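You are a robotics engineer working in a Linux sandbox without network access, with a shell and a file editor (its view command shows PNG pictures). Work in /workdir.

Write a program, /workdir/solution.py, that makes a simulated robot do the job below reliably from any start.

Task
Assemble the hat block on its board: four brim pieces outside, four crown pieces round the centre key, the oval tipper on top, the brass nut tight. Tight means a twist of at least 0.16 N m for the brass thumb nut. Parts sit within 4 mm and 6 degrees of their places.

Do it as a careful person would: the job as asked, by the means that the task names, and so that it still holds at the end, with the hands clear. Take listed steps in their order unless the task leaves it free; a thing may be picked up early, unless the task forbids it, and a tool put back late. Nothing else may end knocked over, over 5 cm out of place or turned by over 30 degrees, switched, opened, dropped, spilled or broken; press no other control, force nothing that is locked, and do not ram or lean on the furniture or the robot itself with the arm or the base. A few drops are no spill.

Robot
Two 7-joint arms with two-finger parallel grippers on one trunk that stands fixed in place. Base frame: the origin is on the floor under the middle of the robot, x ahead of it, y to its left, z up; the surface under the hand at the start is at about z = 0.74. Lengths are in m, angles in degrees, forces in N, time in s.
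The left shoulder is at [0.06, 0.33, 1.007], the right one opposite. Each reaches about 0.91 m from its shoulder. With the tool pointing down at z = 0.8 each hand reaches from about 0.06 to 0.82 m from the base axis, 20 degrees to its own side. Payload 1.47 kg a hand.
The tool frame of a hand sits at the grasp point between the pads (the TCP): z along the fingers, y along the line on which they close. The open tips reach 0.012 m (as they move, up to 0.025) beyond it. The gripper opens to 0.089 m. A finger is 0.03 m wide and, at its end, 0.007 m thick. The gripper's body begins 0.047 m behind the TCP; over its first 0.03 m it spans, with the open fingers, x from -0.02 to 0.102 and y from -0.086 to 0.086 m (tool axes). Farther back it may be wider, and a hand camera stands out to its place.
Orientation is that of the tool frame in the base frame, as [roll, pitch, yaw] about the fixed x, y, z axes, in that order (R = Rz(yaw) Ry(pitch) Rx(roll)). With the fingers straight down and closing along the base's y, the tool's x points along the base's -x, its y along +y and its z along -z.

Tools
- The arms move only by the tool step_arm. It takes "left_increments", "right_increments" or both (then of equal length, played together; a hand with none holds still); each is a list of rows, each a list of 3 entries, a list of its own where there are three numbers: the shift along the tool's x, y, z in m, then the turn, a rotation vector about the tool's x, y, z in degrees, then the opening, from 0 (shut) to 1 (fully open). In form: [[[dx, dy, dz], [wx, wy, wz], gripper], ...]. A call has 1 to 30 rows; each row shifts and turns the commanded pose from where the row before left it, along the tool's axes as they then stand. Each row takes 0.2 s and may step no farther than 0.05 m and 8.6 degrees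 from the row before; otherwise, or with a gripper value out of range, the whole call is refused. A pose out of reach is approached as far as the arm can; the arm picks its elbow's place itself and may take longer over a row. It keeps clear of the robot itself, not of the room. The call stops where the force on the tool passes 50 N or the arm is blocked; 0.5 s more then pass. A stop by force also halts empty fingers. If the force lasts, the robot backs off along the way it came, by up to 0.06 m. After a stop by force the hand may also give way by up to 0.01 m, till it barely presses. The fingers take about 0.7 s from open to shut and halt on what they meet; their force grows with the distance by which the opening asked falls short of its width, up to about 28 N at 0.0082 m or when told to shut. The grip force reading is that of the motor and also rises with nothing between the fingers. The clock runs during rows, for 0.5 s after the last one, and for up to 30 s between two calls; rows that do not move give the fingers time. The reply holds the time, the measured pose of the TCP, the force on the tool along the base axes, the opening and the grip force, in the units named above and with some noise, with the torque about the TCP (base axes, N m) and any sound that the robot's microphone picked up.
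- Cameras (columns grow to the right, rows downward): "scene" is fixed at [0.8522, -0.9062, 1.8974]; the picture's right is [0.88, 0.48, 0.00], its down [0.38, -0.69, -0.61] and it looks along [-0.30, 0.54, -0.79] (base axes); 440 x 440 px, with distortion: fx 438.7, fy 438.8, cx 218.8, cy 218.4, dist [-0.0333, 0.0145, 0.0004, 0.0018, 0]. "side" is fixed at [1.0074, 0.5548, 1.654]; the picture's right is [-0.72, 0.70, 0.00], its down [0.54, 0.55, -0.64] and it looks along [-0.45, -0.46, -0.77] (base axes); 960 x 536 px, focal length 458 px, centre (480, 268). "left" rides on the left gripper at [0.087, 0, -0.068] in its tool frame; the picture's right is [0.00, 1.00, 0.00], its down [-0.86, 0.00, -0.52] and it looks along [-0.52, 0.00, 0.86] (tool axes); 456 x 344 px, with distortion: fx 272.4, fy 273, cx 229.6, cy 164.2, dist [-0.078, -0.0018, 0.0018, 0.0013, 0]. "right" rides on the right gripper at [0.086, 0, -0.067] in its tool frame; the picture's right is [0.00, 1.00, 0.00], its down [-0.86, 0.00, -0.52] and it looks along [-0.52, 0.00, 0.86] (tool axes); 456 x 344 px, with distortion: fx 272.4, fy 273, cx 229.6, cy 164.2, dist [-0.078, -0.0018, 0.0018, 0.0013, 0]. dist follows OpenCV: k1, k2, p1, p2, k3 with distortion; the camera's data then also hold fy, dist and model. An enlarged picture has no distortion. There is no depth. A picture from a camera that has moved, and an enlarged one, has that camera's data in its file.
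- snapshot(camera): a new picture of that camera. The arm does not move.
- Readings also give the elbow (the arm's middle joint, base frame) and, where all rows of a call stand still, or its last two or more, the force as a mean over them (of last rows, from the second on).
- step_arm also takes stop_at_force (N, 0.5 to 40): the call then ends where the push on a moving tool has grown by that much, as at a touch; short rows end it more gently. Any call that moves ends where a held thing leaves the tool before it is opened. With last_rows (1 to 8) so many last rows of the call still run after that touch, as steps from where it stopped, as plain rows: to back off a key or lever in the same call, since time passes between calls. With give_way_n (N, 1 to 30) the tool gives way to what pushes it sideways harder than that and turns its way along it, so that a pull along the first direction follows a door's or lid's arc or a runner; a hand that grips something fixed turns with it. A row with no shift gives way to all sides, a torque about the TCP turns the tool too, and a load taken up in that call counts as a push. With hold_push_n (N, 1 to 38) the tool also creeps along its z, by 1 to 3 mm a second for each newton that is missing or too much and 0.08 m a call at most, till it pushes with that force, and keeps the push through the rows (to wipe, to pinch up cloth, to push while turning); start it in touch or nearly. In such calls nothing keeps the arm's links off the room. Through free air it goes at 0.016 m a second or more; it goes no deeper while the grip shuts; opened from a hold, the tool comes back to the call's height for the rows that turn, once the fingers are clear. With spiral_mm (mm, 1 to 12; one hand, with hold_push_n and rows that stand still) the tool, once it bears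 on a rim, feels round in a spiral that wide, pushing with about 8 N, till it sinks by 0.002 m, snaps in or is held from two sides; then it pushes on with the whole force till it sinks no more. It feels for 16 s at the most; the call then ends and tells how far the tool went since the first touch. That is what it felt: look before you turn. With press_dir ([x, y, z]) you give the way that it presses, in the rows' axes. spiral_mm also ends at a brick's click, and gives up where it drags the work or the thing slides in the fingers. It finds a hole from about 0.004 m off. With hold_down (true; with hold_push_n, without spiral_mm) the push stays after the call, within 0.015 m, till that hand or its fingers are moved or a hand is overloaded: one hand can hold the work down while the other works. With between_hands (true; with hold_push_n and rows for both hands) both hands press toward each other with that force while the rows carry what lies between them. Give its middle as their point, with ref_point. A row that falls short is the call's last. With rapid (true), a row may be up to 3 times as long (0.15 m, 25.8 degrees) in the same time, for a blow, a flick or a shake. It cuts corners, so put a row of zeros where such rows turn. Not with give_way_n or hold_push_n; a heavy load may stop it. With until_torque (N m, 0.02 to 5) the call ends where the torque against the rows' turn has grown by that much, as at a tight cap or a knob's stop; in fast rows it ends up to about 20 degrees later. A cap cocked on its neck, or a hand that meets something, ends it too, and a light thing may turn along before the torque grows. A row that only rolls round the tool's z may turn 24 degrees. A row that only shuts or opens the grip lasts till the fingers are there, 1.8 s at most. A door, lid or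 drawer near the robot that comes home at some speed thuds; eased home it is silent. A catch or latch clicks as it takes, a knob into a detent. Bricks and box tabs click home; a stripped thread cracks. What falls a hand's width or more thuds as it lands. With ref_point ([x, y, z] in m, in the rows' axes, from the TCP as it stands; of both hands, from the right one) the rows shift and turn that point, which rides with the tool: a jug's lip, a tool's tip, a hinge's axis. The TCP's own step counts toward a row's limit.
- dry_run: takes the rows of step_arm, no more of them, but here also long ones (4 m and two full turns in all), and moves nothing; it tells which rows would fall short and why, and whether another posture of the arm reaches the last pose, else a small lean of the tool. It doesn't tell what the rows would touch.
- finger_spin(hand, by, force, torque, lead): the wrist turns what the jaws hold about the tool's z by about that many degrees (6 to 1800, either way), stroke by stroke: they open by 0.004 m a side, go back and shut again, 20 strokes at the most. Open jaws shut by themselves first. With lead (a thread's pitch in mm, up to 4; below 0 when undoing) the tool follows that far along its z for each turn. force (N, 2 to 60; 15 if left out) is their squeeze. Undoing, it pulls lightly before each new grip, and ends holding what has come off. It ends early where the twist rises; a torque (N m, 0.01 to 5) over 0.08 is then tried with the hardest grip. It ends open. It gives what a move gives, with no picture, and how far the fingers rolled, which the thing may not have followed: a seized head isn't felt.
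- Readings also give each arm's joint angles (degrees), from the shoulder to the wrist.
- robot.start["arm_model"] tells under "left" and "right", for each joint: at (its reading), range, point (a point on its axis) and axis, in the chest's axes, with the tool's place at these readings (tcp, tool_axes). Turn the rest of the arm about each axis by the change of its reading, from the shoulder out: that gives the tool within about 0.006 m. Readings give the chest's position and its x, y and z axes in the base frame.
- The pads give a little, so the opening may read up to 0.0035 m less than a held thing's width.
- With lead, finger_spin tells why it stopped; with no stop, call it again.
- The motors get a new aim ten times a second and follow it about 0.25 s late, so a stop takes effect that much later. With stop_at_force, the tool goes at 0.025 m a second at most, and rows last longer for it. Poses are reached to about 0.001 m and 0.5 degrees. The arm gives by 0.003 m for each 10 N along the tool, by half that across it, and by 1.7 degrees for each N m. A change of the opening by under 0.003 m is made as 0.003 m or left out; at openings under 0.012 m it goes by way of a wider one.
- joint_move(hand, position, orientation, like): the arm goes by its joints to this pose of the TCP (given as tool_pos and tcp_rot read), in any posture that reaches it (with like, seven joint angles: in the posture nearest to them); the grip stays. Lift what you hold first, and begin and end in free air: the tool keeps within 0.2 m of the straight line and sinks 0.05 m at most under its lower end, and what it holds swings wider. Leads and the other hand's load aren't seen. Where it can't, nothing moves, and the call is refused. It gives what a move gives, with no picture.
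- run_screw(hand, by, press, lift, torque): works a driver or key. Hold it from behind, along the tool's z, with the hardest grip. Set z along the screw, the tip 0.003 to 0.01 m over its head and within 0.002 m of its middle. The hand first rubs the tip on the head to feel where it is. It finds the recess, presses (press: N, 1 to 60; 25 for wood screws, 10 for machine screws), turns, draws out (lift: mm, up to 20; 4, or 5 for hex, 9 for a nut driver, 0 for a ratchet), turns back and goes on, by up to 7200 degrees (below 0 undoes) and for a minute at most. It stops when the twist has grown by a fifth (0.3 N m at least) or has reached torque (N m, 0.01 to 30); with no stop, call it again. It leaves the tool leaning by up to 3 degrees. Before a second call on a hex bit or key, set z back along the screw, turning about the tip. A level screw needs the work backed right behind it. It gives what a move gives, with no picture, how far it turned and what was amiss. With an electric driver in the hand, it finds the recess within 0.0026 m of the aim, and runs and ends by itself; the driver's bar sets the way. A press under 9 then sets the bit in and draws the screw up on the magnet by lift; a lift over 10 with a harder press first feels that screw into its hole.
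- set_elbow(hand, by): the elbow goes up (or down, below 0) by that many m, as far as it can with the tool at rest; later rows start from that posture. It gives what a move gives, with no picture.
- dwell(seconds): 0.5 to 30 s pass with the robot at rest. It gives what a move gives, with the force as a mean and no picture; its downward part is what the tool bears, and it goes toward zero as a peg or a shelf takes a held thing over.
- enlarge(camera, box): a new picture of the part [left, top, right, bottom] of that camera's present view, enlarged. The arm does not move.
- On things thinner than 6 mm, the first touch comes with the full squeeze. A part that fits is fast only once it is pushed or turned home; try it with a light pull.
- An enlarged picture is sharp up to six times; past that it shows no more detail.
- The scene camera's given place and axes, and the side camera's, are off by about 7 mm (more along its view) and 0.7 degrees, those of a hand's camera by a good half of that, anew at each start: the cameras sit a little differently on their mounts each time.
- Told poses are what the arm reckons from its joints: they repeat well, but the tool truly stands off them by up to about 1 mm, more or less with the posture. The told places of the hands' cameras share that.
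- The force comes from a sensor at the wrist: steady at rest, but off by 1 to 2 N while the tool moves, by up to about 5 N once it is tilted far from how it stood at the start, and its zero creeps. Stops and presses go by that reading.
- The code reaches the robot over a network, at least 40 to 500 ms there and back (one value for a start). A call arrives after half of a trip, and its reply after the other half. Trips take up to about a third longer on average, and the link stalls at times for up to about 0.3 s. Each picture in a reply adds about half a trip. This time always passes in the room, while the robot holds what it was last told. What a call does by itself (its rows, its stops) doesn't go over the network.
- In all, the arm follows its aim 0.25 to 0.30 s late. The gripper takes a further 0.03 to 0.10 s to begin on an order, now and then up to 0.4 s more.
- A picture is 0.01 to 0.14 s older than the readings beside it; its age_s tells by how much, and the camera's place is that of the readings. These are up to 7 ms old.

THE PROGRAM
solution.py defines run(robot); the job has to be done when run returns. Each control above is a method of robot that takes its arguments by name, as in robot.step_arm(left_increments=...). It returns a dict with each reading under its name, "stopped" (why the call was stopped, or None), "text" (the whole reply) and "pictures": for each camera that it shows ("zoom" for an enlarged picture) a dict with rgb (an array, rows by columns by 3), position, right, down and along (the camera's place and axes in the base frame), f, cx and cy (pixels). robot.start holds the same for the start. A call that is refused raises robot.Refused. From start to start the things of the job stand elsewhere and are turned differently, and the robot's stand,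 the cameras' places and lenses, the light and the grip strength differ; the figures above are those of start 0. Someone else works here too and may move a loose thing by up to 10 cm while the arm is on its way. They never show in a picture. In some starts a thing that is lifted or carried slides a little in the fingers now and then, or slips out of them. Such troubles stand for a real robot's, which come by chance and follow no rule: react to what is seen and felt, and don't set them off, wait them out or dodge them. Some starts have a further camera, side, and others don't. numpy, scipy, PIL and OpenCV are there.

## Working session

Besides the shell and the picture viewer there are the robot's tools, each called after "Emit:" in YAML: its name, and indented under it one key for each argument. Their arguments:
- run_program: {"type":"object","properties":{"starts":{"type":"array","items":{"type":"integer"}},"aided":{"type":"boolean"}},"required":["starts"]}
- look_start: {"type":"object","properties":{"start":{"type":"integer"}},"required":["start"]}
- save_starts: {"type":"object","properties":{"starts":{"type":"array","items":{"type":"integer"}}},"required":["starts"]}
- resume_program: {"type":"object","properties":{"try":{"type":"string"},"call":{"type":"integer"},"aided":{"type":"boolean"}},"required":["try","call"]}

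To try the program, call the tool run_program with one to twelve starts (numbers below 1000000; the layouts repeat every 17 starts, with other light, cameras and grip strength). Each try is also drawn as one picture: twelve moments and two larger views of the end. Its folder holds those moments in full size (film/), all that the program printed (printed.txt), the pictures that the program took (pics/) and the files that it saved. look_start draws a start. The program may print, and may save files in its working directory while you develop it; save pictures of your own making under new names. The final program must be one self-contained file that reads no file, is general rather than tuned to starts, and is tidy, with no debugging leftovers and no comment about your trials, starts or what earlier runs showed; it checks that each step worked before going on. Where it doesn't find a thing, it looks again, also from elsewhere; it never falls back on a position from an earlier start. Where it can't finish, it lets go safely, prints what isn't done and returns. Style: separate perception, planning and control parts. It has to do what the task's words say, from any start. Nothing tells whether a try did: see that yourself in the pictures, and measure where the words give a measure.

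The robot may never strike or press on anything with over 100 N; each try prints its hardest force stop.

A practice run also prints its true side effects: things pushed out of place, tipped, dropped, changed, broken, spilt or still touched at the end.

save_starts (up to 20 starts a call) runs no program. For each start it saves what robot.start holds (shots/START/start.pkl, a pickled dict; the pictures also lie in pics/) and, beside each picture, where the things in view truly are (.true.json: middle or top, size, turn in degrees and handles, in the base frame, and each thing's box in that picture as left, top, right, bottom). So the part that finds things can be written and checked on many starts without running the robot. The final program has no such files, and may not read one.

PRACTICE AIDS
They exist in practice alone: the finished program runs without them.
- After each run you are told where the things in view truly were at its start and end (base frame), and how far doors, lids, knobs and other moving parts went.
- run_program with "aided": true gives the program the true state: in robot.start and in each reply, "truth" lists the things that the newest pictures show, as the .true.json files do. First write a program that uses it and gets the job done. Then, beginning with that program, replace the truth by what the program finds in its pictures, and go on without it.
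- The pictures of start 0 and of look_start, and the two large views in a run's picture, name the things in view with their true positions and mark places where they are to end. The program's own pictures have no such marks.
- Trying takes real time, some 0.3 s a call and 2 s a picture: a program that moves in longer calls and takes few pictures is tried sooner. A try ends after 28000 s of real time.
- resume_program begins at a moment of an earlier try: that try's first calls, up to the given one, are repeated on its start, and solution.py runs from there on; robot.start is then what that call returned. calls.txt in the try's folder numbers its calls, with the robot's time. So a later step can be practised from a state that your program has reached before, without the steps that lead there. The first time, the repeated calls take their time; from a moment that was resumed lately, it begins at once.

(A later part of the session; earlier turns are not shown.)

```bash
cd /workdir && cat src/3_planning.py
```

```text
# ======================================================================================
# Planning
# ======================================================================================

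SHOULDERS = {"left": np.array([0.06, 0.33, 1.007]), "right": np.array([0.06, -0.33, 1.007])}
SIDES = {"left": 1, "right": -1}
UPPER_ARM, FOREARM, WRIST_OFFSET, TOOL_LENGTH = 0.2977, 0.3512, 0.076, 0.247
ARM_FOLDED = 0.135
TWIST_LIMIT = 150 * DEG
STEEPEST = 46 * DEG
TRAVEL_Z = TABLE_Z + 0.18


def heading_of(hand, point):
    x, y = point[:2] - SHOULDERS[hand][:2]
    return np.arctan2(y, x)


def wrist_span(hand, pose):
    """The vector from the shoulder to the wrist, and how far the last joint is twisted."""
    axis = pose[:3, 2]
    flange = pose[:3, 3] - TOOL_LENGTH * axis - SHOULDERS[hand]
    out = flange - 0.15 * UP
    out = unit(out - (out @ axis) * axis)
    twist = np.arctan2(np.cross(pose[:3, 0], out) @ axis, out @ pose[:3, 0])
    return flange - WRIST_OFFSET * out, twist


def reach_to_spare(hand, pose):
    """How far a tool pose lies within the arm's reach; negative where it is out of it."""
    span, twist = wrist_span(hand, pose)
    if abs(twist) > TWIST_LIMIT:
        return -1.0
    length = np.linalg.norm(span)
    return min(UPPER_ARM + FOREARM - length, length - ARM_FOLDED, np.linalg.norm(span[:2]) - ARM_FOLDED + 0.025)


def pulled_in(hand, pose, spare=0.012):
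    """The pose, moved level towards or away from the shoulder as far as it takes to be in reach."""
    for _ in range(4):
        span = wrist_span(hand, pose)[0]
        longest = np.sqrt(max((UPPER_ARM + FOREARM - spare) ** 2 - span[2] ** 2, 0.04))
        shortest = np.sqrt(max((ARM_FOLDED + 0.005) ** 2 - span[2] ** 2, (ARM_FOLDED - 0.02) ** 2))
        length = np.linalg.norm(span[:2])
        pose = shifted(pose, unit(span * (1, 1, 0)) * (np.clip(length, shortest, longest) - length))
    return pose


def posture(hand, pose):
    """Rough joint angles, in degrees, that reach a tool pose with the elbow up."""
    span, twist = wrist_span(hand, pose)
    length = np.clip(np.linalg.norm(span), 0.14, UPPER_ARM + FOREARM - 0.001)
    elbow = np.arccos((UPPER_ARM ** 2 + FOREARM ** 2 - length ** 2) / (2 * UPPER_ARM * FOREARM))
    lift = np.arccos((UPPER_ARM ** 2 + length ** 2 - FOREARM ** 2) / (2 * UPPER_ARM * length))
    shoulder = np.arctan2(np.hypot(*span[:2]), span[2]) - lift - 10.2 * DEG
    bend = 202.9 * DEG - elbow
    lean = np.arctan2(pose[:2, 2] @ unit(span[:2]), -pose[2, 2])
    heading = np.arctan2(span[1], span[0])
    side = SIDES[hand]
    return np.array([-side * heading, shoulder, 0, bend, 0, np.pi - shoulder - bend - lean, side * twist]) / DEG


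def swing(hand, start, end, shares):
    """Poses on the way from start to end, round the shoulder and never through the last joint's stop."""
    def polar(pose):
        yaw, tilt = split_turn(pose)
        heading = heading_of(hand, pose[:3, 3])
        radius = np.linalg.norm(pose[:2, 3] - SHOULDERS[hand][:2])
        return np.r_[radius, heading, pose[2, 3], wrap(yaw - heading), tilt]

    first, last = polar(start), polar(end)
    poses = []
    for radius, heading, z, twist, *tilt in first + np.outer(shares, last - first):
        x, y = SHOULDERS[hand][:2] + radius * np.array([np.cos(heading), np.sin(heading)])
        poses.append(tool_pose((x, y, z), heading + twist) @ make_pose(turn=tilt))
    return poses


def rise(hand, pose, load=None):
    """The corners of the way up to where the gripper, and a load given in its frame, pass over everything.

    It leads straight up as far as the arm reaches, and from there at a slant.
    """
    points = gripper_solid(0).vertices if load is None else np.r_[gripper_solid(0).vertices, load.corners]
    height = TRAVEL_Z - apply(pose, points)[:, 2].min()
    if height < 2 * MM:
        return []
    top = pulled_in(hand, shifted(pose, height * UP), 0.005 + 0.05 * height)
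    if np.linalg.norm((top - pose)[:2, 3]) < MM:
        return [top]
    steps = (shifted(pose, step * UP) for step in np.arange(5 * MM, height, 5 * MM))
    return [[pose, *itertools.takewhile(lambda step: reach_to_spare(hand, step) > 6 * MM, steps)][-1], top]


def along(corners, stride):
    """Poses at short intervals on the straight ways between poses that are turned alike."""
    yield corners[0]
    for start, end in zip(corners, corners[1:]):
        count = int(pose_gap(start, end)[0] / stride) + 1
        yield from (start + (end - start) * step / count for step in range(1, count + 1))


def parking(hand):
    return tool_pose((0.27, 0.58 * SIDES[hand], 1.1), 50 * DEG * SIDES[hand])


def viewpoint(hand, target, distance, twist, pitch=CAMERA_LEAN):
    """A tool pose from which the hand's camera looks at a point; at full pitch it looks straight down."""
    pose = tool_pose((0, 0, 0), heading_of(hand, np.asarray(target)) + twist, pitch)
    sight = apply(pose, CAMERA_SIGHT)
    return pulled_in(hand, shifted(pose, target - distance * sight - apply(pose, CAMERA_IN_TOOL)), 0.03)


def survey_views(hand, round_number=0):
    """Viewpoints that cover a hand's half of the table; each round has other ones."""
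    side = SIDES[hand]
    stations = ((0.34, 0.47, 0.48, 65, 31), (0.62, 0.50, 0.48, -30, 31), (0.70, 0.25, 0.46, 25, 31),
                (0.48, 0.33, 0.38, 0, 31), (0.40, 0.10, 0.46, -70, 31), (0.44, 0.22, 0.42, -135, 5),
                (0.50, 0.28, 0.42, 125, 5))
    jitter = np.random.default_rng(round_number).uniform(-1, 1, (len(stations), 3)) * (round_number > 0)
    return [viewpoint(hand, (x + 0.08 * dx, side * (y + 0.1 * dy), TABLE_Z), distance,
                      side * np.clip(twist + 30 * turn, -135, 135) * DEG, pitch * DEG)
            for (x, y, distance, twist, pitch), (dx, dy, turn) in zip(stations, jitter)]


def views_around(hand, point, laden):
    """Viewpoints round a point of the table; with a level tool for a hand that holds something."""
    stations = ((-50, 0), (0, 0), (50, 0)) if laden else ((-115, -3), (-35, -3), (0, 31), (45, -3), (115, -3))
    return [viewpoint(hand, (point[0], point[1], TABLE_Z + 0.02), 0.42, twist * DEG, pitch * DEG)
            for twist, pitch in stations]


def overview(hand, scene):
    """A viewpoint over the board that shows all of it."""
    target = scene.board.pose[:3, 3] + 0.025 * UP
    views = [viewpoint(hand, target, 0.36, twist * DEG, pitch * DEG) for pitch in (31, 22, 12) for twist in (0, 90, -90)]
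    misses = [np.linalg.norm(np.cross(apply(inverse(view), target) - CAMERA_IN_TOOL, CAMERA_SIGHT)) for view in views]
    return views[np.argmin(np.maximum(misses, 0.02))]


def nearest_hand(point):
    return min(HANDS, key=lambda hand: np.linalg.norm(point[:2] - SHOULDERS[hand][:2]))


class Grip:
    """A way to hold a part: the tool's pose and the pinched faces' normal in the part's frame, and the width there."""

    def __init__(self, pose, width, cost=0.0, normal=None):
        self.pose, self.width, self.cost = pose, width, cost
        self.normal = pose[:3, 1] if normal is None else np.array(normal)

    def way_out(self, thing):
        """The shift, upwards along the pinched faces, that takes the fingertips clear of the part."""
        normal = thing.pose[:3, :3] @ self.normal
        way = unit(UP - normal[2] * normal)
        tips = apply(thing.pose @ self.pose, gripper_solid(self.width).tips)
        return way * np.clip((thing.corners @ way).max() - (tips @ way).min() + 4 * MM, 0.04, 0.07)


def grip_sites(shape):
    """Where an upright part can be pinched: middle, closing direction, width, heights of tips and wall, cost."""
    if shape in (LONG_BRIM, SHORT_BRIM):
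        a, b = (BRIM_INNER + BRIM_WIDTH / 2 - 0.5) * MM
        for off in (0, 8, -8, 16, -16, 22, -22):
            t = (off + (90 if shape is LONG_BRIM else 0)) * DEG
            middle = np.array([a * np.cos(t), b * np.sin(t)]) - shape.seat[:2]
            yield middle, np.arctan2(a * np.sin(t), b * np.cos(t)), 51 * MM, 9.7 * MM, 20 * MM, abs(off) / 16
    elif shape is SHORT_CROWN:
        yield (-4 * MM, 0), np.pi / 2, 54.7 * MM, 60 * MM, 95 * MM, 0
    elif shape is LONG_CROWN:
        for x in (0, 13.8, -13.8):
            yield (x * MM, 2.9 * MM), np.pi / 2, 52.8 * MM, 45.5 * MM, 100 * MM, abs(x) / 40
    elif shape is KEY:
        yield (0, 0), np.pi / 2, 21.6 * MM, 102.8 * MM, 117 * MM, 0
        yield (0, 0), 0, 29.6 * MM, 102.8 * MM, 117 * MM, 0.2
    elif shape is TIPPER:
        yield (0, 0), np.pi / 2, 52 * MM, 3 * MM, 13 * MM, 0
    else:
        for closing in np.arange(0, np.pi, np.pi / 8):
            yield (0, 0), closing, 38.2 * MM, 4 * MM, 17.5 * MM, 0


def pinch(middle, closing, width, tips, wall, pitch, roll=0.0):
    """The tool pose whose pads reach down to the given height and bear on the wall about its middle."""
    pose = tool_pose((0, 0, 0), closing - np.pi / 2, pitch, roll)
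    x, z = np.meshgrid(np.linspace(-PAD_HALF_WIDTH, PAD_HALF_WIDTH, 31), tip_reach(width) - np.arange(38) * MM)
    pad = apply(pose, np.c_[x.ravel(), np.zeros(x.size), z.ravel()])
    lift = tips + abs(np.sin(roll)) * (width / 2 + 8 * MM) - pad[:, 2].min()
    bearing = pad[pad[:, 2] <= pad[:, 2].min() + wall - tips].mean(axis=0)
    return shifted(pose, (middle[0] - bearing[0], middle[1] - bearing[1], lift))


def palm_clear(shape, pose):
    skin = gripper_solid(0.05).skin
    return shape.distance(apply(pose, skin[skin[:, 2] < -0.045][::3])).min() > 2 * MM


@lru_cache(maxsize=None)
def grips_for(shape, fetching):
    """Grips on a part from its top. For fetching it, the tool may also lean sideways."""
    grips = []
    for middle, closing, width, tips, wall, cost in grip_sites(shape):
        pitches = (0,) if shape is NUT and not fetching else (0, 8, -8, 15, -15, 22, 30, 38)
        rolls = (0, 7, -7, 13, -13) if fetching else (0,)
        for flip, pitch, roll in itertools.product((0, np.pi), pitches, rolls):
            low = min(tips, 4 * MM) if roll and tips < 0.02 else tips
            pose = pinch(middle, closing + flip, width, low, wall, pitch * DEG, roll * DEG)
            if palm_clear(shape, pose):
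                grips.append(Grip(pose, width, cost + abs(pitch) / 20 + (pitch / 30) ** 2 + abs(roll) / 3,
                                  (np.cos(closing), np.sin(closing), 0)))
    return grips


@lru_cache(maxsize=None)
def grips_all_round(shape):
    """Grips on a tall part from all sides, for when it has fallen over."""
    lines = {KEY: [((0, 0, z), closing, width) for z in (50, 30, 70) for closing, width in ((0, 60), (90, 54))],
             SHORT_CROWN: [((0, 0, 45), 90, 54.7), ((0, 0, 25), 90, 54.7), ((1.7, 0, 35), 0, 66.3)],
             LONG_CROWN: [((x, 2.9, 40), 90, 52.8) for x in (0, 14, -14)]}
    grips = []
    for (middle, closing, width), flip, pitch in itertools.product(lines.get(shape, ()), (0, 180), range(0, 360, 15)):
        for back in (0, 10, 20):
            pose = tool_pose(np.array(middle) * MM, (closing + flip - 90) * DEG, pitch * DEG) @ make_pose(-back * MM * UP)
            if palm_clear(shape, pose):
                grips.append(Grip(pose, width * MM, back / 15 + abs(middle[2] - 45) / 25))
    return grips


def clear_of(obstacles, points, margin):
    return points[:, 2].min() > TABLE_Z + 1.5 * MM and all(thing.distance(points) >= margin for thing in obstacles)


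def nearby(obstacles, pose):
    return [thing for thing in obstacles if np.linalg.norm((thing.middle - pose[:3, 3])[:2]) < thing.shape.radius + 0.25]


def passable(hand, tool, gap, obstacles, load, margin, way_out):
    """Whether the gripper can stand at a pose and leave it, at first by this shift, with its load if it has one."""
    corners = [tool, shifted(tool, way_out)]
    if min(reach_to_spare(hand, pose) for pose in corners) < 6 * MM:
        return False
    near, corners = nearby(obstacles, tool), corners + rise(hand, corners[1], load)
    if not all(clear_of(near, apply(pose, gripper_solid(gap).skin), margin) for pose in along(corners, 0.02)):
        return False
    slant = corners[-2:] if load and len(corners) == 4 else []
    return not slant or all(thing.distance(apply(pose, load.skin)) > 2.5 * MM or pose_gap(pose, slant[0])[0] < 4 * MM
                            for pose in along(slant, 5 * MM) for thing in near)


def opening_for(hand, thing, grip, obstacles, cramped):
    """The opening with which the fingers can come down on a part, or None if there is no way."""
    tool, load = thing.pose @ grip.pose, Thing(thing.shape, inverse(grip.pose))
    others = [other for other in obstacles if other is not thing]
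    for spare, margin in ((11, 3), (6, 3), (4, 2), (2.5, 0.7))[:4 if cramped else 2]:
        gap = min(grip.width + 2 * spare * MM, FULL_GAP)
        if passable(hand, tool, gap, others, load, margin * MM, grip.way_out(thing)):
            return gap
    return None


def hover_height(shape):
    """How far above its seat a part is clear of all that it has to fit into."""
    return {KEY: SPINDLE_TOP - FLOOR + 6, TIPPER: 40, NUT: 22}.get(shape, 29) * MM


def way_in(shape, seat):
    """Poses that lead a part from its hovering place into its seat.

    Pieces that go between two others come down further out and close in from the side, which eases
    those into place. Crown pieces end against the lip, which leaves the most room for the key; the long
    ones lean outwards on their outer foot so that the gripper's body passes the spindle.
    """
    hover = hover_height(shape) / MM
    way = {LONG_CROWN: ((2.8, hover), (2.8, 11), (-0.3, 10), (0, 9), (0, 3), (0.5, 2), (0.5, 0)),
           SHORT_BRIM: ((8, hover), (8, 11), (-0.3, 10), (0, 9), (0, 0)),
           NUT: ((0, hover), (0, 15), (0, THREAD_START)),
           SHORT_CROWN: ((-0.4, hover), (-0.4, 12), (-0.4, 3), (0.9, 2), (0.9, 0)),
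           KEY: ((0, hover), (0, hover - 14), (0, 106), (0, 92), (0, 50), (0, 8), (0, 0))
           }.get(shape, ((0, hover), (0, 11), (0, 0)))
    lean = turned(np.eye(4), (-3 * DEG * (shape is LONG_CROWN), 0, 0), (0, shape.high[1], 0))
    outward = unit(shape.seat * (1, 1, 0))
    return [seat @ make_pose((out * outward + height * UP) * MM) @ lean for out, height in way]


RELEASE_SPARE = 2.5 * MM


def can_seat(hand, shape, grip, seat, scene, margin=0.7 * MM):
    """Whether a part that is held with this grip can be put on that seat; the nut also has to be spun there."""
    load = Thing(shape, inverse(grip.pose))
    tool = way_in(shape, seat)[-1] @ grip.pose
    if shape is NUT and (abs(wrist_span(hand, tool)[1]) > 60 * DEG or np.linalg.norm(load.middle[:2]) > 3 * MM
                         or slant_of(grip.pose) > 4 * DEG):
        return False
    return passable(hand, tool, grip.width + 2 * RELEASE_SPARE, scene.things, load, margin, hover_height(shape) * UP)


def strain(hand, pose):
    """A cost for working near the end of the arm's reach or of its last joint's range, or across the chest."""
    twist, inward = abs(wrist_span(hand, pose)[1]), -SIDES[hand] * heading_of(hand, pose[:3, 3])
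    return (max(0, 1 - reach_to_spare(hand, pose) / 0.03) + 0.3 * (twist / TWIST_LIMIT) ** 4
            + max(0, inward - 58 * DEG) / (4 * DEG))


class Move:
    """A plan to take a part with a hand and bring it to a goal: its seat, or a place on the table."""

    def __init__(self, hand, thing, grip, opening, goal, seating):
        self.hand, self.thing, self.grip, self.opening = hand, thing, grip, opening
        self.goal, self.seating = goal, seating
        self.means = hand, grip


def takes(thing, fetching, failures):
    """Each hand and grip that reach a part, with a cost that grows with their past failures."""
    grips = grips_for(thing.shape, fetching) + (grips_all_round(thing.shape) if fetching and not thing.standing else [])
    for hand, grip in itertools.product(HANDS, grips):
        tool = thing.pose @ grip.pose
        if failures[hand, grip] < 3 and slant_of(tool) < STEEPEST and reach_to_spare(hand, tool) > 0:
            cost = grip.cost + strain(hand, tool) + 0.3 * (hand != nearest_hand(thing.middle))
            yield cost + max(0, failures[hand, grip] - 1) + slant_of(tool) / (25 * DEG) * (not thing.standing), hand, grip


def plan_seating(scene, things, failures, cramped=False):
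    """The best way to bring one of these parts straight to a seat, or None."""
    options = [(cost + strain(hand, seat @ grip.pose), hand, thing, grip, seat)
               for thing in things for seat in scene.free_seats(thing.shape)
               for cost, hand, grip in takes(thing, False, failures) if reach_to_spare(hand, seat @ grip.pose) > 0]
    for _, hand, thing, grip, seat in sorted(options, key=lambda option: option[0]):
        if can_seat(hand, thing.shape, grip, seat, scene.without(thing)):
            opening = opening_for(hand, thing, grip, scene.things, cramped)
            if opening:
                return Move(hand, thing, grip, opening, seat, True)
    return None


def within_haunts(scene, points, margin):
    """Which points lie by this margin inside the area where things have stood, and so surely on the table."""
    area = ConvexHull(np.concatenate(scene.haunts)).equations
    return (points[:, :2] @ area[:, :2].T + area[:, 2]).max(axis=1) < -margin


def free_places(scene, size, near):
    """Points of the table with this much room round them, the nearest first."""
    spots = np.mgrid[0.25:0.8:0.03, -0.6:0.6:0.03].reshape(2, -1).T
    spots = spots[within_haunts(scene, spots, 0.6 * size)]
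    for thing in scene.things:
        outline = ConvexHull(thing.corners[:, :2]).equations
        spots = spots[(spots @ outline[:, :2].T + outline[:, 2]).max(axis=1) > size + 0.015]
    return spots[np.argsort(np.linalg.norm(spots - near[:2], axis=1))]


def resting(shape, pose):
    """The pose moved so that the shape rests on the level of the table with its middle over the origin."""
    thing = Thing(shape, pose)
    return shifted(pose, -np.r_[thing.middle[:2], thing.raised])


def places_to_put(scene, hand, grip, stance):
    """Poses on the table, well within the hand's reach, at which it can put down a thing in its stance."""
    rest, load = resting(stance.shape, stance.pose), Thing(stance.shape, inverse(grip.pose))
    size = np.linalg.norm(apply(rest, stance.shape.vertices)[:, :2], axis=1).max()
    tool = rest @ grip.pose
    if slant_of(tool) > STEEPEST or not clear_of((), apply(tool, gripper_solid(grip.width + 0.014).skin), 0):
        return
    for spot in free_places(scene, size, (scene.board.middle + SHOULDERS[hand]) / 2)[:120:3]:
        for twist in (0, 45, -45, 90, -90, 130, -130):
            place = flat_pose(*spot, 0, heading_of(hand, spot) + twist * DEG - split_turn(tool)[0]) @ rest
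            if passable(hand, place @ grip.pose, grip.width + 0.014, scene.things, load, 3 * MM, 0.03 * UP):
                yield place


def stances(thing):
    """The ways in which a part could be put down, the best first: upright, on the nearest side, or as it is."""
    poses = [np.eye(4)] if lean_of(thing.pose) < 20 * DEG else [np.eye(4), squared(thing.pose), thing.pose]
    return [Thing(thing.shape, pose) for pose in poses]


def handy_place(scene, hand, grip, stance, wanted=()):
    """A place for a part in the hand from which it can be dealt with, or else a wanted one can; or None."""
    for place in itertools.islice(places_to_put(scene, hand, grip, stance), 60):
        thing = Thing(stance.shape, place)
        after = scene.supposing(thing)
        if wanted:
            handy = any(itertools.islice(direct_moves(after, wanted, Counter(), True), 1 + len(wanted)))
        else:
            handy = (plan_seating(after, [thing], Counter()) if thing.standing
                     else lean_of(place) > 120 * DEG or plan_tipping(after, thing, Counter(), False))
        if handy:
            return place
    return None


def plan_shift(scene, thing, failures, cramped, wanted=()):
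    """A way to move a part to a handy place on the table, or None."""
    ranked = sorted(takes(thing, True, failures), key=lambda option: option[0])
    for stance in stances(thing):
        fitting = ((hand, grip) for _, hand, grip in ranked if slant_of(stance.pose @ grip.pose) < STEEPEST)
        options = ((hand, grip, opening_for(hand, thing, grip, scene.things, cramped)) for hand, grip in fitting)
        for hand, grip, opening in itertools.islice((option for option in options if option[2]), 4):
            place = handy_place(scene.without(thing), hand, grip, stance, wanted)
            if place is not None:
                return Move(hand, thing, grip, opening, place, False)
    return None


class Stroke:
    """A plan to move a part that cannot be gripped by bearing on it with the fingertips.

    Each leg is a push in newtons and the tool's poses; the first pose is where the tips touch the part.
    """

    GAP = 0.02

    def __init__(self, hand, thing, legs, kind):
        self.hand, self.thing, self.legs = hand, thing, legs
        self.means = hand, kind


def plan_stroke(scene, thing, way, legs, kind, failures, margin):
    """The best way for the fingertips' trailing edge to follow legs of points that lead this way, or None."""
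    gripper, options = gripper_solid(Stroke.GAP), []
    others = nearby([other for other in scene.things if other is not thing], thing.pose)
    for hand, flip, slant in itertools.product(HANDS, (1, -1), (0, 12, 24, -12)):
        outward = unit((thing.middle - SHOULDERS[hand]) * (1, 1, 0))
        tool = turned(tool_pose((0, 0, 0), np.arctan2(*(flip * way)[1::-1])), np.cross(outward, UP) * slant * DEG, 0 * UP)
        tips = apply(tool, gripper.tips)
        lead = tips @ (UP + 0.7 * way)
        edge = tips[lead < lead.min() + 2 * MM].mean(axis=0)
        poses = [(push, [shifted(tool, point - edge) for point in points]) for push, points in legs]
        cost = abs(slant) / 10 + 0.3 * (flip < 0) + strain(hand, poses[0][1][0]) + failures[hand, kind]
        if failures[hand, kind] < 3 and tool[:3, 2] @ way < 0.25:
            options.append((cost, hand, poses))
    for _, hand, poses in sorted(options, key=lambda option: option[0]):
        path = [pose for _, leg in poses for pose in leg]
        if (all(passable(hand, pose, Stroke.GAP, others, None, margin, 0.03 * UP) for pose in (path[0], path[-1]))
                and all(clear_of(others, apply(pose, gripper.skin), margin) for pose in path[::4])):
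            return Stroke(hand, thing, poses, kind)
    return None


def plan_tipping(scene, thing, failures, cramped):
    """A way to stand a fallen part up: bear on the upper rim of its underside and draw that over the lower rim."""
    lean, way = lean_of(thing.pose), unit(-thing.pose[:3, 2] * (1, 1, 0))
    underside = thing.skin[thing.shape.skin[:, 2] < 0.1 * MM]
    rim, pivot = (underside[abs(underside[:, 2] - end) < 1.5 * MM].mean(axis=0)
                  for end in (underside[:, 2].max(), underside[:, 2].min()))
    axis, lever = np.cross(UP, way), thing.middle - pivot
    if not 60 * DEG < lean < 110 * DEG or pivot[2] > TABLE_Z + 5 * MM or abs((rim - pivot) @ axis) > 0.012:
        return None
    others = nearby([other for other in scene.things if other is not thing], thing.pose)
    sweeps = [apply(turned(np.eye(4), axis * share * lean, pivot), thing.skin) + 3 * MM * UP for share in (0.4, 0.7, 1)]
    if not (all(other.distance(points) > (0 if cramped else 4 * MM) for points in sweeps for other in others)
            and within_haunts(scene, sweeps[-1], -0.02).all()):
        return None
    balance, touch = np.arctan2(-lever @ way, lever[2]), rim + 8 * MM * thing.pose[:3, 2]

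    def arc(start, end):
        return [apply(turned(np.eye(4), axis * angle, pivot), touch) for angle in np.linspace(start, end, 18)]

    last = arc(0, balance)[-1]
    beyond = (sweeps[-1] @ way).max() + 0.012 - last @ way
    legs = [(8, arc(0, 0.7 * balance)), (3, arc(0.7 * balance, balance)[2::3]),
            (0, [last + way * step for step in np.linspace(0, beyond, 12)[1:]])]
    return plan_stroke(scene, thing, way, legs, "tipping", failures, 0 if cramped else 3 * MM)


def plan_dragging(scene, thing, failures):
    """A way to drag a fallen part off what it lies on, or to where there is room to stand it up."""
    top = thing.skin[np.linalg.norm((thing.skin - thing.middle)[:, :2], axis=1) < 0.015]
    touch = np.r_[thing.middle[:2], top[:, 2].max()]
    rest, flat = scene.without(thing), resting(thing.shape, squared(thing.pose))
    others = nearby(rest.things, thing.pose)
    for length, heading in itertools.product((0.04, 0.07, 0.1, 0.14, 0.18, 0.23), np.arange(0, 360, 30) * DEG):
        way = np.array([np.cos(heading), np.sin(heading), 0])
        after = Thing(thing.shape, shifted(flat, (touch + length * way) * (1, 1, 0)))
        room = [min(other.distance(thing.skin + way * step) for other in others) for step in np.arange(0, length, 0.01)]
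        if (min(room) > min(room[0], 3 * MM) - 3 * MM and clear_of(others, after.skin + 3 * MM * UP, 8 * MM)
                and within_haunts(scene, after.corners, -0.01).all()
                and (after.standing or plan_tipping(rest.supposing(after), after, Counter(), False))):
            points = [touch + way * (step - PAD_HALF_WIDTH) for step in np.arange(0, length + 5 * MM, 4 * MM)]
            legs = [(8, points[start:start + 25]) for start in range(0, len(points), 25)]
            stroke = plan_stroke(scene, thing, way, legs, "dragging", failures, 2 * MM)
            if stroke:
                return stroke
    return None


def direct_moves(scene, things, failures, cramped):
    """Moves that seat one of these parts or bring it nearer to that, the best first; None stands for each that fails."""
    due = [thing for thing in things if len(scene.mounted) >= PARTS.index(thing.shape)]
    yield plan_seating(scene, due, failures, cramped)
    for thing in things:
        yield plan_tipping(scene, thing, failures, cramped)
    for thing in things:
        yield plan_shift(scene, thing, failures, cramped)
        yield None if thing.standing else plan_dragging(scene, thing, failures)


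def possible_moves(scene, shape, failures):
    """Moves towards mounting a part of this shape, the most direct first; None stands for each that fails.

    A loose part that lies on the board is dealt with first. Last comes clearing other parts out of the way.
    """
    strays = [thing for thing in scene.loose if not thing.standing and scene.board.distance(thing.skin) < 0.025]
    things = strays or [thing for thing in scene.loose if thing.shape is shape]
    for cramped in (False, True):
        yield from direct_moves(scene, things, failures, cramped)
    for other in scene.loose:
        if other not in things and any(direct_moves(scene.without(other), things, failures, False)):
            yield plan_shift(scene, other, failures, True, wanted=things)
    last = max(scene.mounted, key=lambda thing: PARTS.index(thing.shape), default=None)
    if last and last.shape is not NUT and (strays or PARTS.index(last.shape) > PARTS.index(shape)):
        yield plan_shift(scene, last, failures, True)
```

```bash
cd /workdir && cat src/4_control.py
```

```text
# ======================================================================================
# Control
# ======================================================================================

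TIGHTENING_TORQUE = 0.25
NUT_GAP = 0.06


class Arm:
    """One arm with its gripper and its camera."""

    def __init__(self, rig, hand):
        self.rig, self.robot, self.hand = rig, rig.robot, hand
        self.camera = Camera()
        self.opening = min(1.0, self.gap / FULL_GAP)
        self.load = None
        self.aim = self.pose

    @property
    def pose(self):
        turn = Rotation.from_euler("xyz", self.rig.readings[self.hand + "_tcp_rot"], degrees=True)
        return make_pose(self.rig.readings[self.hand + "_tool_pos"], turn.as_rotvec())

    @property
    def gap(self):
        return self.rig.readings[self.hand + "_finger_gap"]

    def downward(self):
        return (-UP @ self.aim[:3, :3]).tolist()

    def held(self):
        """The load as a thing in the base frame, in a list; an empty list without one."""
        return [Thing(self.load.shape, self.pose @ self.load.pose)] if self.load else []

    def call(self, tool, **arguments):
        """Calls one of the robot's tools that move. Returns why it stopped, or None."""
        try:
            reply = getattr(self.robot, tool)(**arguments)
        except self.robot.Refused as refusal:
            raise Trouble(f"the robot refused a move ({refusal})") from None
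        self.rig.readings.update(reply)
        self.aim = self.pose
        stopped = reply["stopped"]
        if self.load and self.gap > 0.012 and "left the tool" in (stopped or ""):
            self.step([self.aim] * 3)
        if self.load and self.gap < 0.012:
            self.load = None
            raise Trouble("the part left the fingers")
        return stopped

    def step(self, poses, **options):
        """Steps through poses. The arm's aim is kept track of, as it is steadier than the pose reached."""
        steps = [inverse(first) @ second for first, second in zip([self.aim, *poses], poses)]
        rows = [[step[:3, 3].tolist(), (turn_between(np.eye(4), step) / DEG).tolist(), self.opening] for step in steps]
        trust = min(1.0, 0.4 + pose_gap(self.aim, poses[-1])[0] / 0.05)
        stopped = self.call("step_arm", **{self.hand + "_increments": rows}, **options)
        distance, angle = pose_gap(self.pose, poses[-1])
        if not stopped and distance < 3 * MM and angle < 0.8 * DEG:
            self.aim = trued(shifted(poses[-1], trust * (self.pose - poses[-1])[:3, 3]))
        return stopped

    def _rows_needed(self, target, stride, turn):
        path = swing(self.hand, self.aim, target, np.linspace(0, 1, 9))
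        distance, angle = np.sum([pose_gap(first, second) for first, second in zip(path, path[1:])], axis=0)
        return max(1, int(np.ceil(max(distance / stride, angle / turn))))

    def glide(self, target):
        """Moves through free air, starting and ending gently."""
        stride, turn = (0.02, 5 * DEG) if self.load else (0.03, 5.3 * DEG)
        legs = (self._rows_needed(target, stride, turn) + 27) // 28
        for end in swing(self.hand, self.aim, target, np.arange(1, legs + 1) / legs):
            shares = np.linspace(0, 1, min(self._rows_needed(end, stride, turn) + 1, 30) + 1)[1:]
            stopped = self.step(swing(self.hand, self.aim, end, shares ** 2 * (3 - 2 * shares)))
            if stopped:
                raise Trouble(f"a move was stopped ({stopped})")
        if pose_gap(self.pose, target)[0] > 0.012:
            raise Trouble("the hand fell short of its aim")

    def feel(self, target, stride=4 * MM, force=5.0):
        """Moves slowly until it gets there or touches something. Returns whether it touched."""
        legs = (self._rows_needed(target, stride, 2 * DEG) + 28) // 29
        for end in swing(self.hand, self.aim, target, np.arange(1, legs + 1) / legs):
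            count = min(self._rows_needed(end, stride, 2 * DEG), 30)
            stopped = self.step(swing(self.hand, self.aim, end, np.arange(1, count + 1) / count), stop_at_force=force)
            if stopped and "force" not in stopped:
                raise Trouble(f"a move was stopped ({stopped})")
            if stopped:
                return True
        return False

    def creep(self, target):
        """Moves slowly through a space that ought to be free."""
        if self.feel(target):
            raise Touch("the hand touched something on its way")
        if pose_gap(self.pose, target)[0] > 6 * MM:
            raise Trouble("the hand fell short of its aim")

    def wiggle(self):
        """Bears down lightly, feels round in a small spiral and straightens up. Returns whether the load sank."""
        before = self.pose
        self.step([self.aim], hold_push_n=7, spiral_mm=3, press_dir=self.downward())
        self.aim = self.pose
        self.feel(turned(self.aim, turn_between(self.aim, before), self.held()[0].pose[:3, 3]))
        return self.pose[2, 3] < before[2, 3] - 2.5 * MM

    def spin(self, degrees):
        """Turns the nut between the jaws along its thread and opens them. Returns whether it has become tight."""
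        self.load = None
        stopped = self.call("finger_spin", hand=self.hand, by=degrees, force=15, torque=TIGHTENING_TORQUE,
                            lead=float(np.copysign(THREAD_LEAD, degrees)))
        self.set_gap(NUT_GAP)
        return "torque" in (stopped or "")

    def square_up(self, target):
        """Turns the tool as exactly as it goes; a small error is shaken off by turning away and back."""
        for _ in range(4):
            miss = turn_between(self.pose, target)
            if np.linalg.norm(miss) < 0.22 * DEG:
                return
            away = turned(target, -unit(miss) * 0.8 * DEG, target[:3, 3])
            self.step([away, away, target], stop_at_force=5)

    def toward(self, goal):
        """The tool's aim, shifted without turning so that the middle of the load's underside is at a goal's."""
        lever = self.pose[:3, :3] @ self.load.pose[:3, 3]
        return shifted(self.aim, goal[:3, 3] - lever - self.aim[:3, 3])

    def jump(self, target):
        """Goes by the joints from one high pose to another, which also puts the elbow back up."""
        turn = Rotation.from_matrix(target[:3, :3]).as_euler("xyz", degrees=True)
        stopped = self.call("joint_move", hand=self.hand, position=target[:3, 3].tolist(), orientation=turn.tolist(),
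                            like=posture(self.hand, target).tolist())
        if stopped:
            raise Trouble(f"a move was stopped ({stopped})")

    def ascend(self):
        """Rises to where the hand and its load pass over everything."""
        for pose in rise(self.hand, self.pose, self.load):
            self.glide(pose)

    def travel(self, target):
        """Goes over everything to a high pose, or to the high pose above a low one. An empty hand opens."""
        self.rig.make_room(self)
        self.ascend()
        above = ([target] + rise(self.hand, target, self.load))[-1]
        if self.load:
            self.glide(above)
            return
        self.opening = 1.0
        try:
            self.glide(pulled_in(self.hand, shifted(self.pose, max(0, 1.0 - self.pose[2, 3]) * UP)))
            self.jump(pulled_in(self.hand, shifted(above, max(0, 1.0 - above[2, 3]) * UP), 0.02))
        except Trouble:
            self.glide(above)

    def descend(self, target):
        """Comes down from above to a pose near other things."""
        path = rise(self.hand, target, self.load)[::-1]
        for pose in path[:1]:
            self.glide(pose)
        for pose in [*path[1:], target]:
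            self.creep(pose)

    def stroke(self, legs):
        """Touches down at the first pose and follows the legs, each with its downward push."""
        start = legs[0][1][0]
        self.descend(shifted(start, 0.012 * UP))
        if not self.feel(shifted(start, -0.012 * UP), 1.5 * MM, 3):
            raise Trouble("the fingertips did not find the part")
        for push, poses in legs:
            sunk = (self.aim - start)[2, 3] * UP
            options = {"hold_push_n": push, "press_dir": self.downward()} if push else {"stop_at_force": 10}
            stopped = self.step([shifted(pose, sunk) for pose in poses], **options)
            if stopped:
                raise Trouble(f"a stroke was stopped ({stopped})")
            start = poses[-1]

    def set_gap(self, gap):
        self.opening = float(np.clip(gap / FULL_GAP, 0, 1))
        self.step([self.aim])

    def let_go(self, spare):
        self.load = None
        self.set_gap(self.gap + 2 * spare + 1.5 * MM)

    def look(self, detail=None, tiles=1, past_load=False):
        """A view from the hand's camera and, for points of detail, enlarged ones of them."""
        screens = [apply(self.pose, cloud) for cloud in gripper_solid(self.gap).in_view]
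        screens += [apply(held.pose, cloud) for held in self.held() if past_load for cloud in held.shape.corners]
        whole = View(self.camera, self.robot.snapshot(camera=self.hand)["pictures"][self.hand], screens)
        boxes = [] if detail is None else whole.boxes_round(detail, tiles)
        pictures = [self.robot.enlarge(camera=self.hand, box=box)["pictures"]["zoom"] for box in boxes]
        return [whole] + [View(self.camera, picture, screens) for picture in pictures]


class Rig:
    """The robot: its latest readings and its two arms, of which one works at a time."""

    def __init__(self, robot):
        self.robot, self.readings = robot, dict(robot.start)
        self.arms = {hand: Arm(self, hand) for hand in HANDS}

    def make_room(self, arm):
        for other in self.arms.values():
            if other is not arm:
                self.park(other)

    def park(self, arm):
        if pose_gap(arm.pose, parking(arm.hand))[0] > 0.03:
            arm.ascend()
            try:
                arm.jump(parking(arm.hand))
            except Trouble:
                arm.glide(parking(arm.hand))

    def tour(self, hand, viewpoints):
        """Pictures from as many of the viewpoints as the hand can get to."""
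        arm, views = self.arms[hand], []
        for pose in viewpoints:
            try:
                arm.travel(pose)
            except Trouble as trouble:
                print(f"A viewpoint was left out: {trouble}.")
            views += arm.look(past_load=True)
        return views
```

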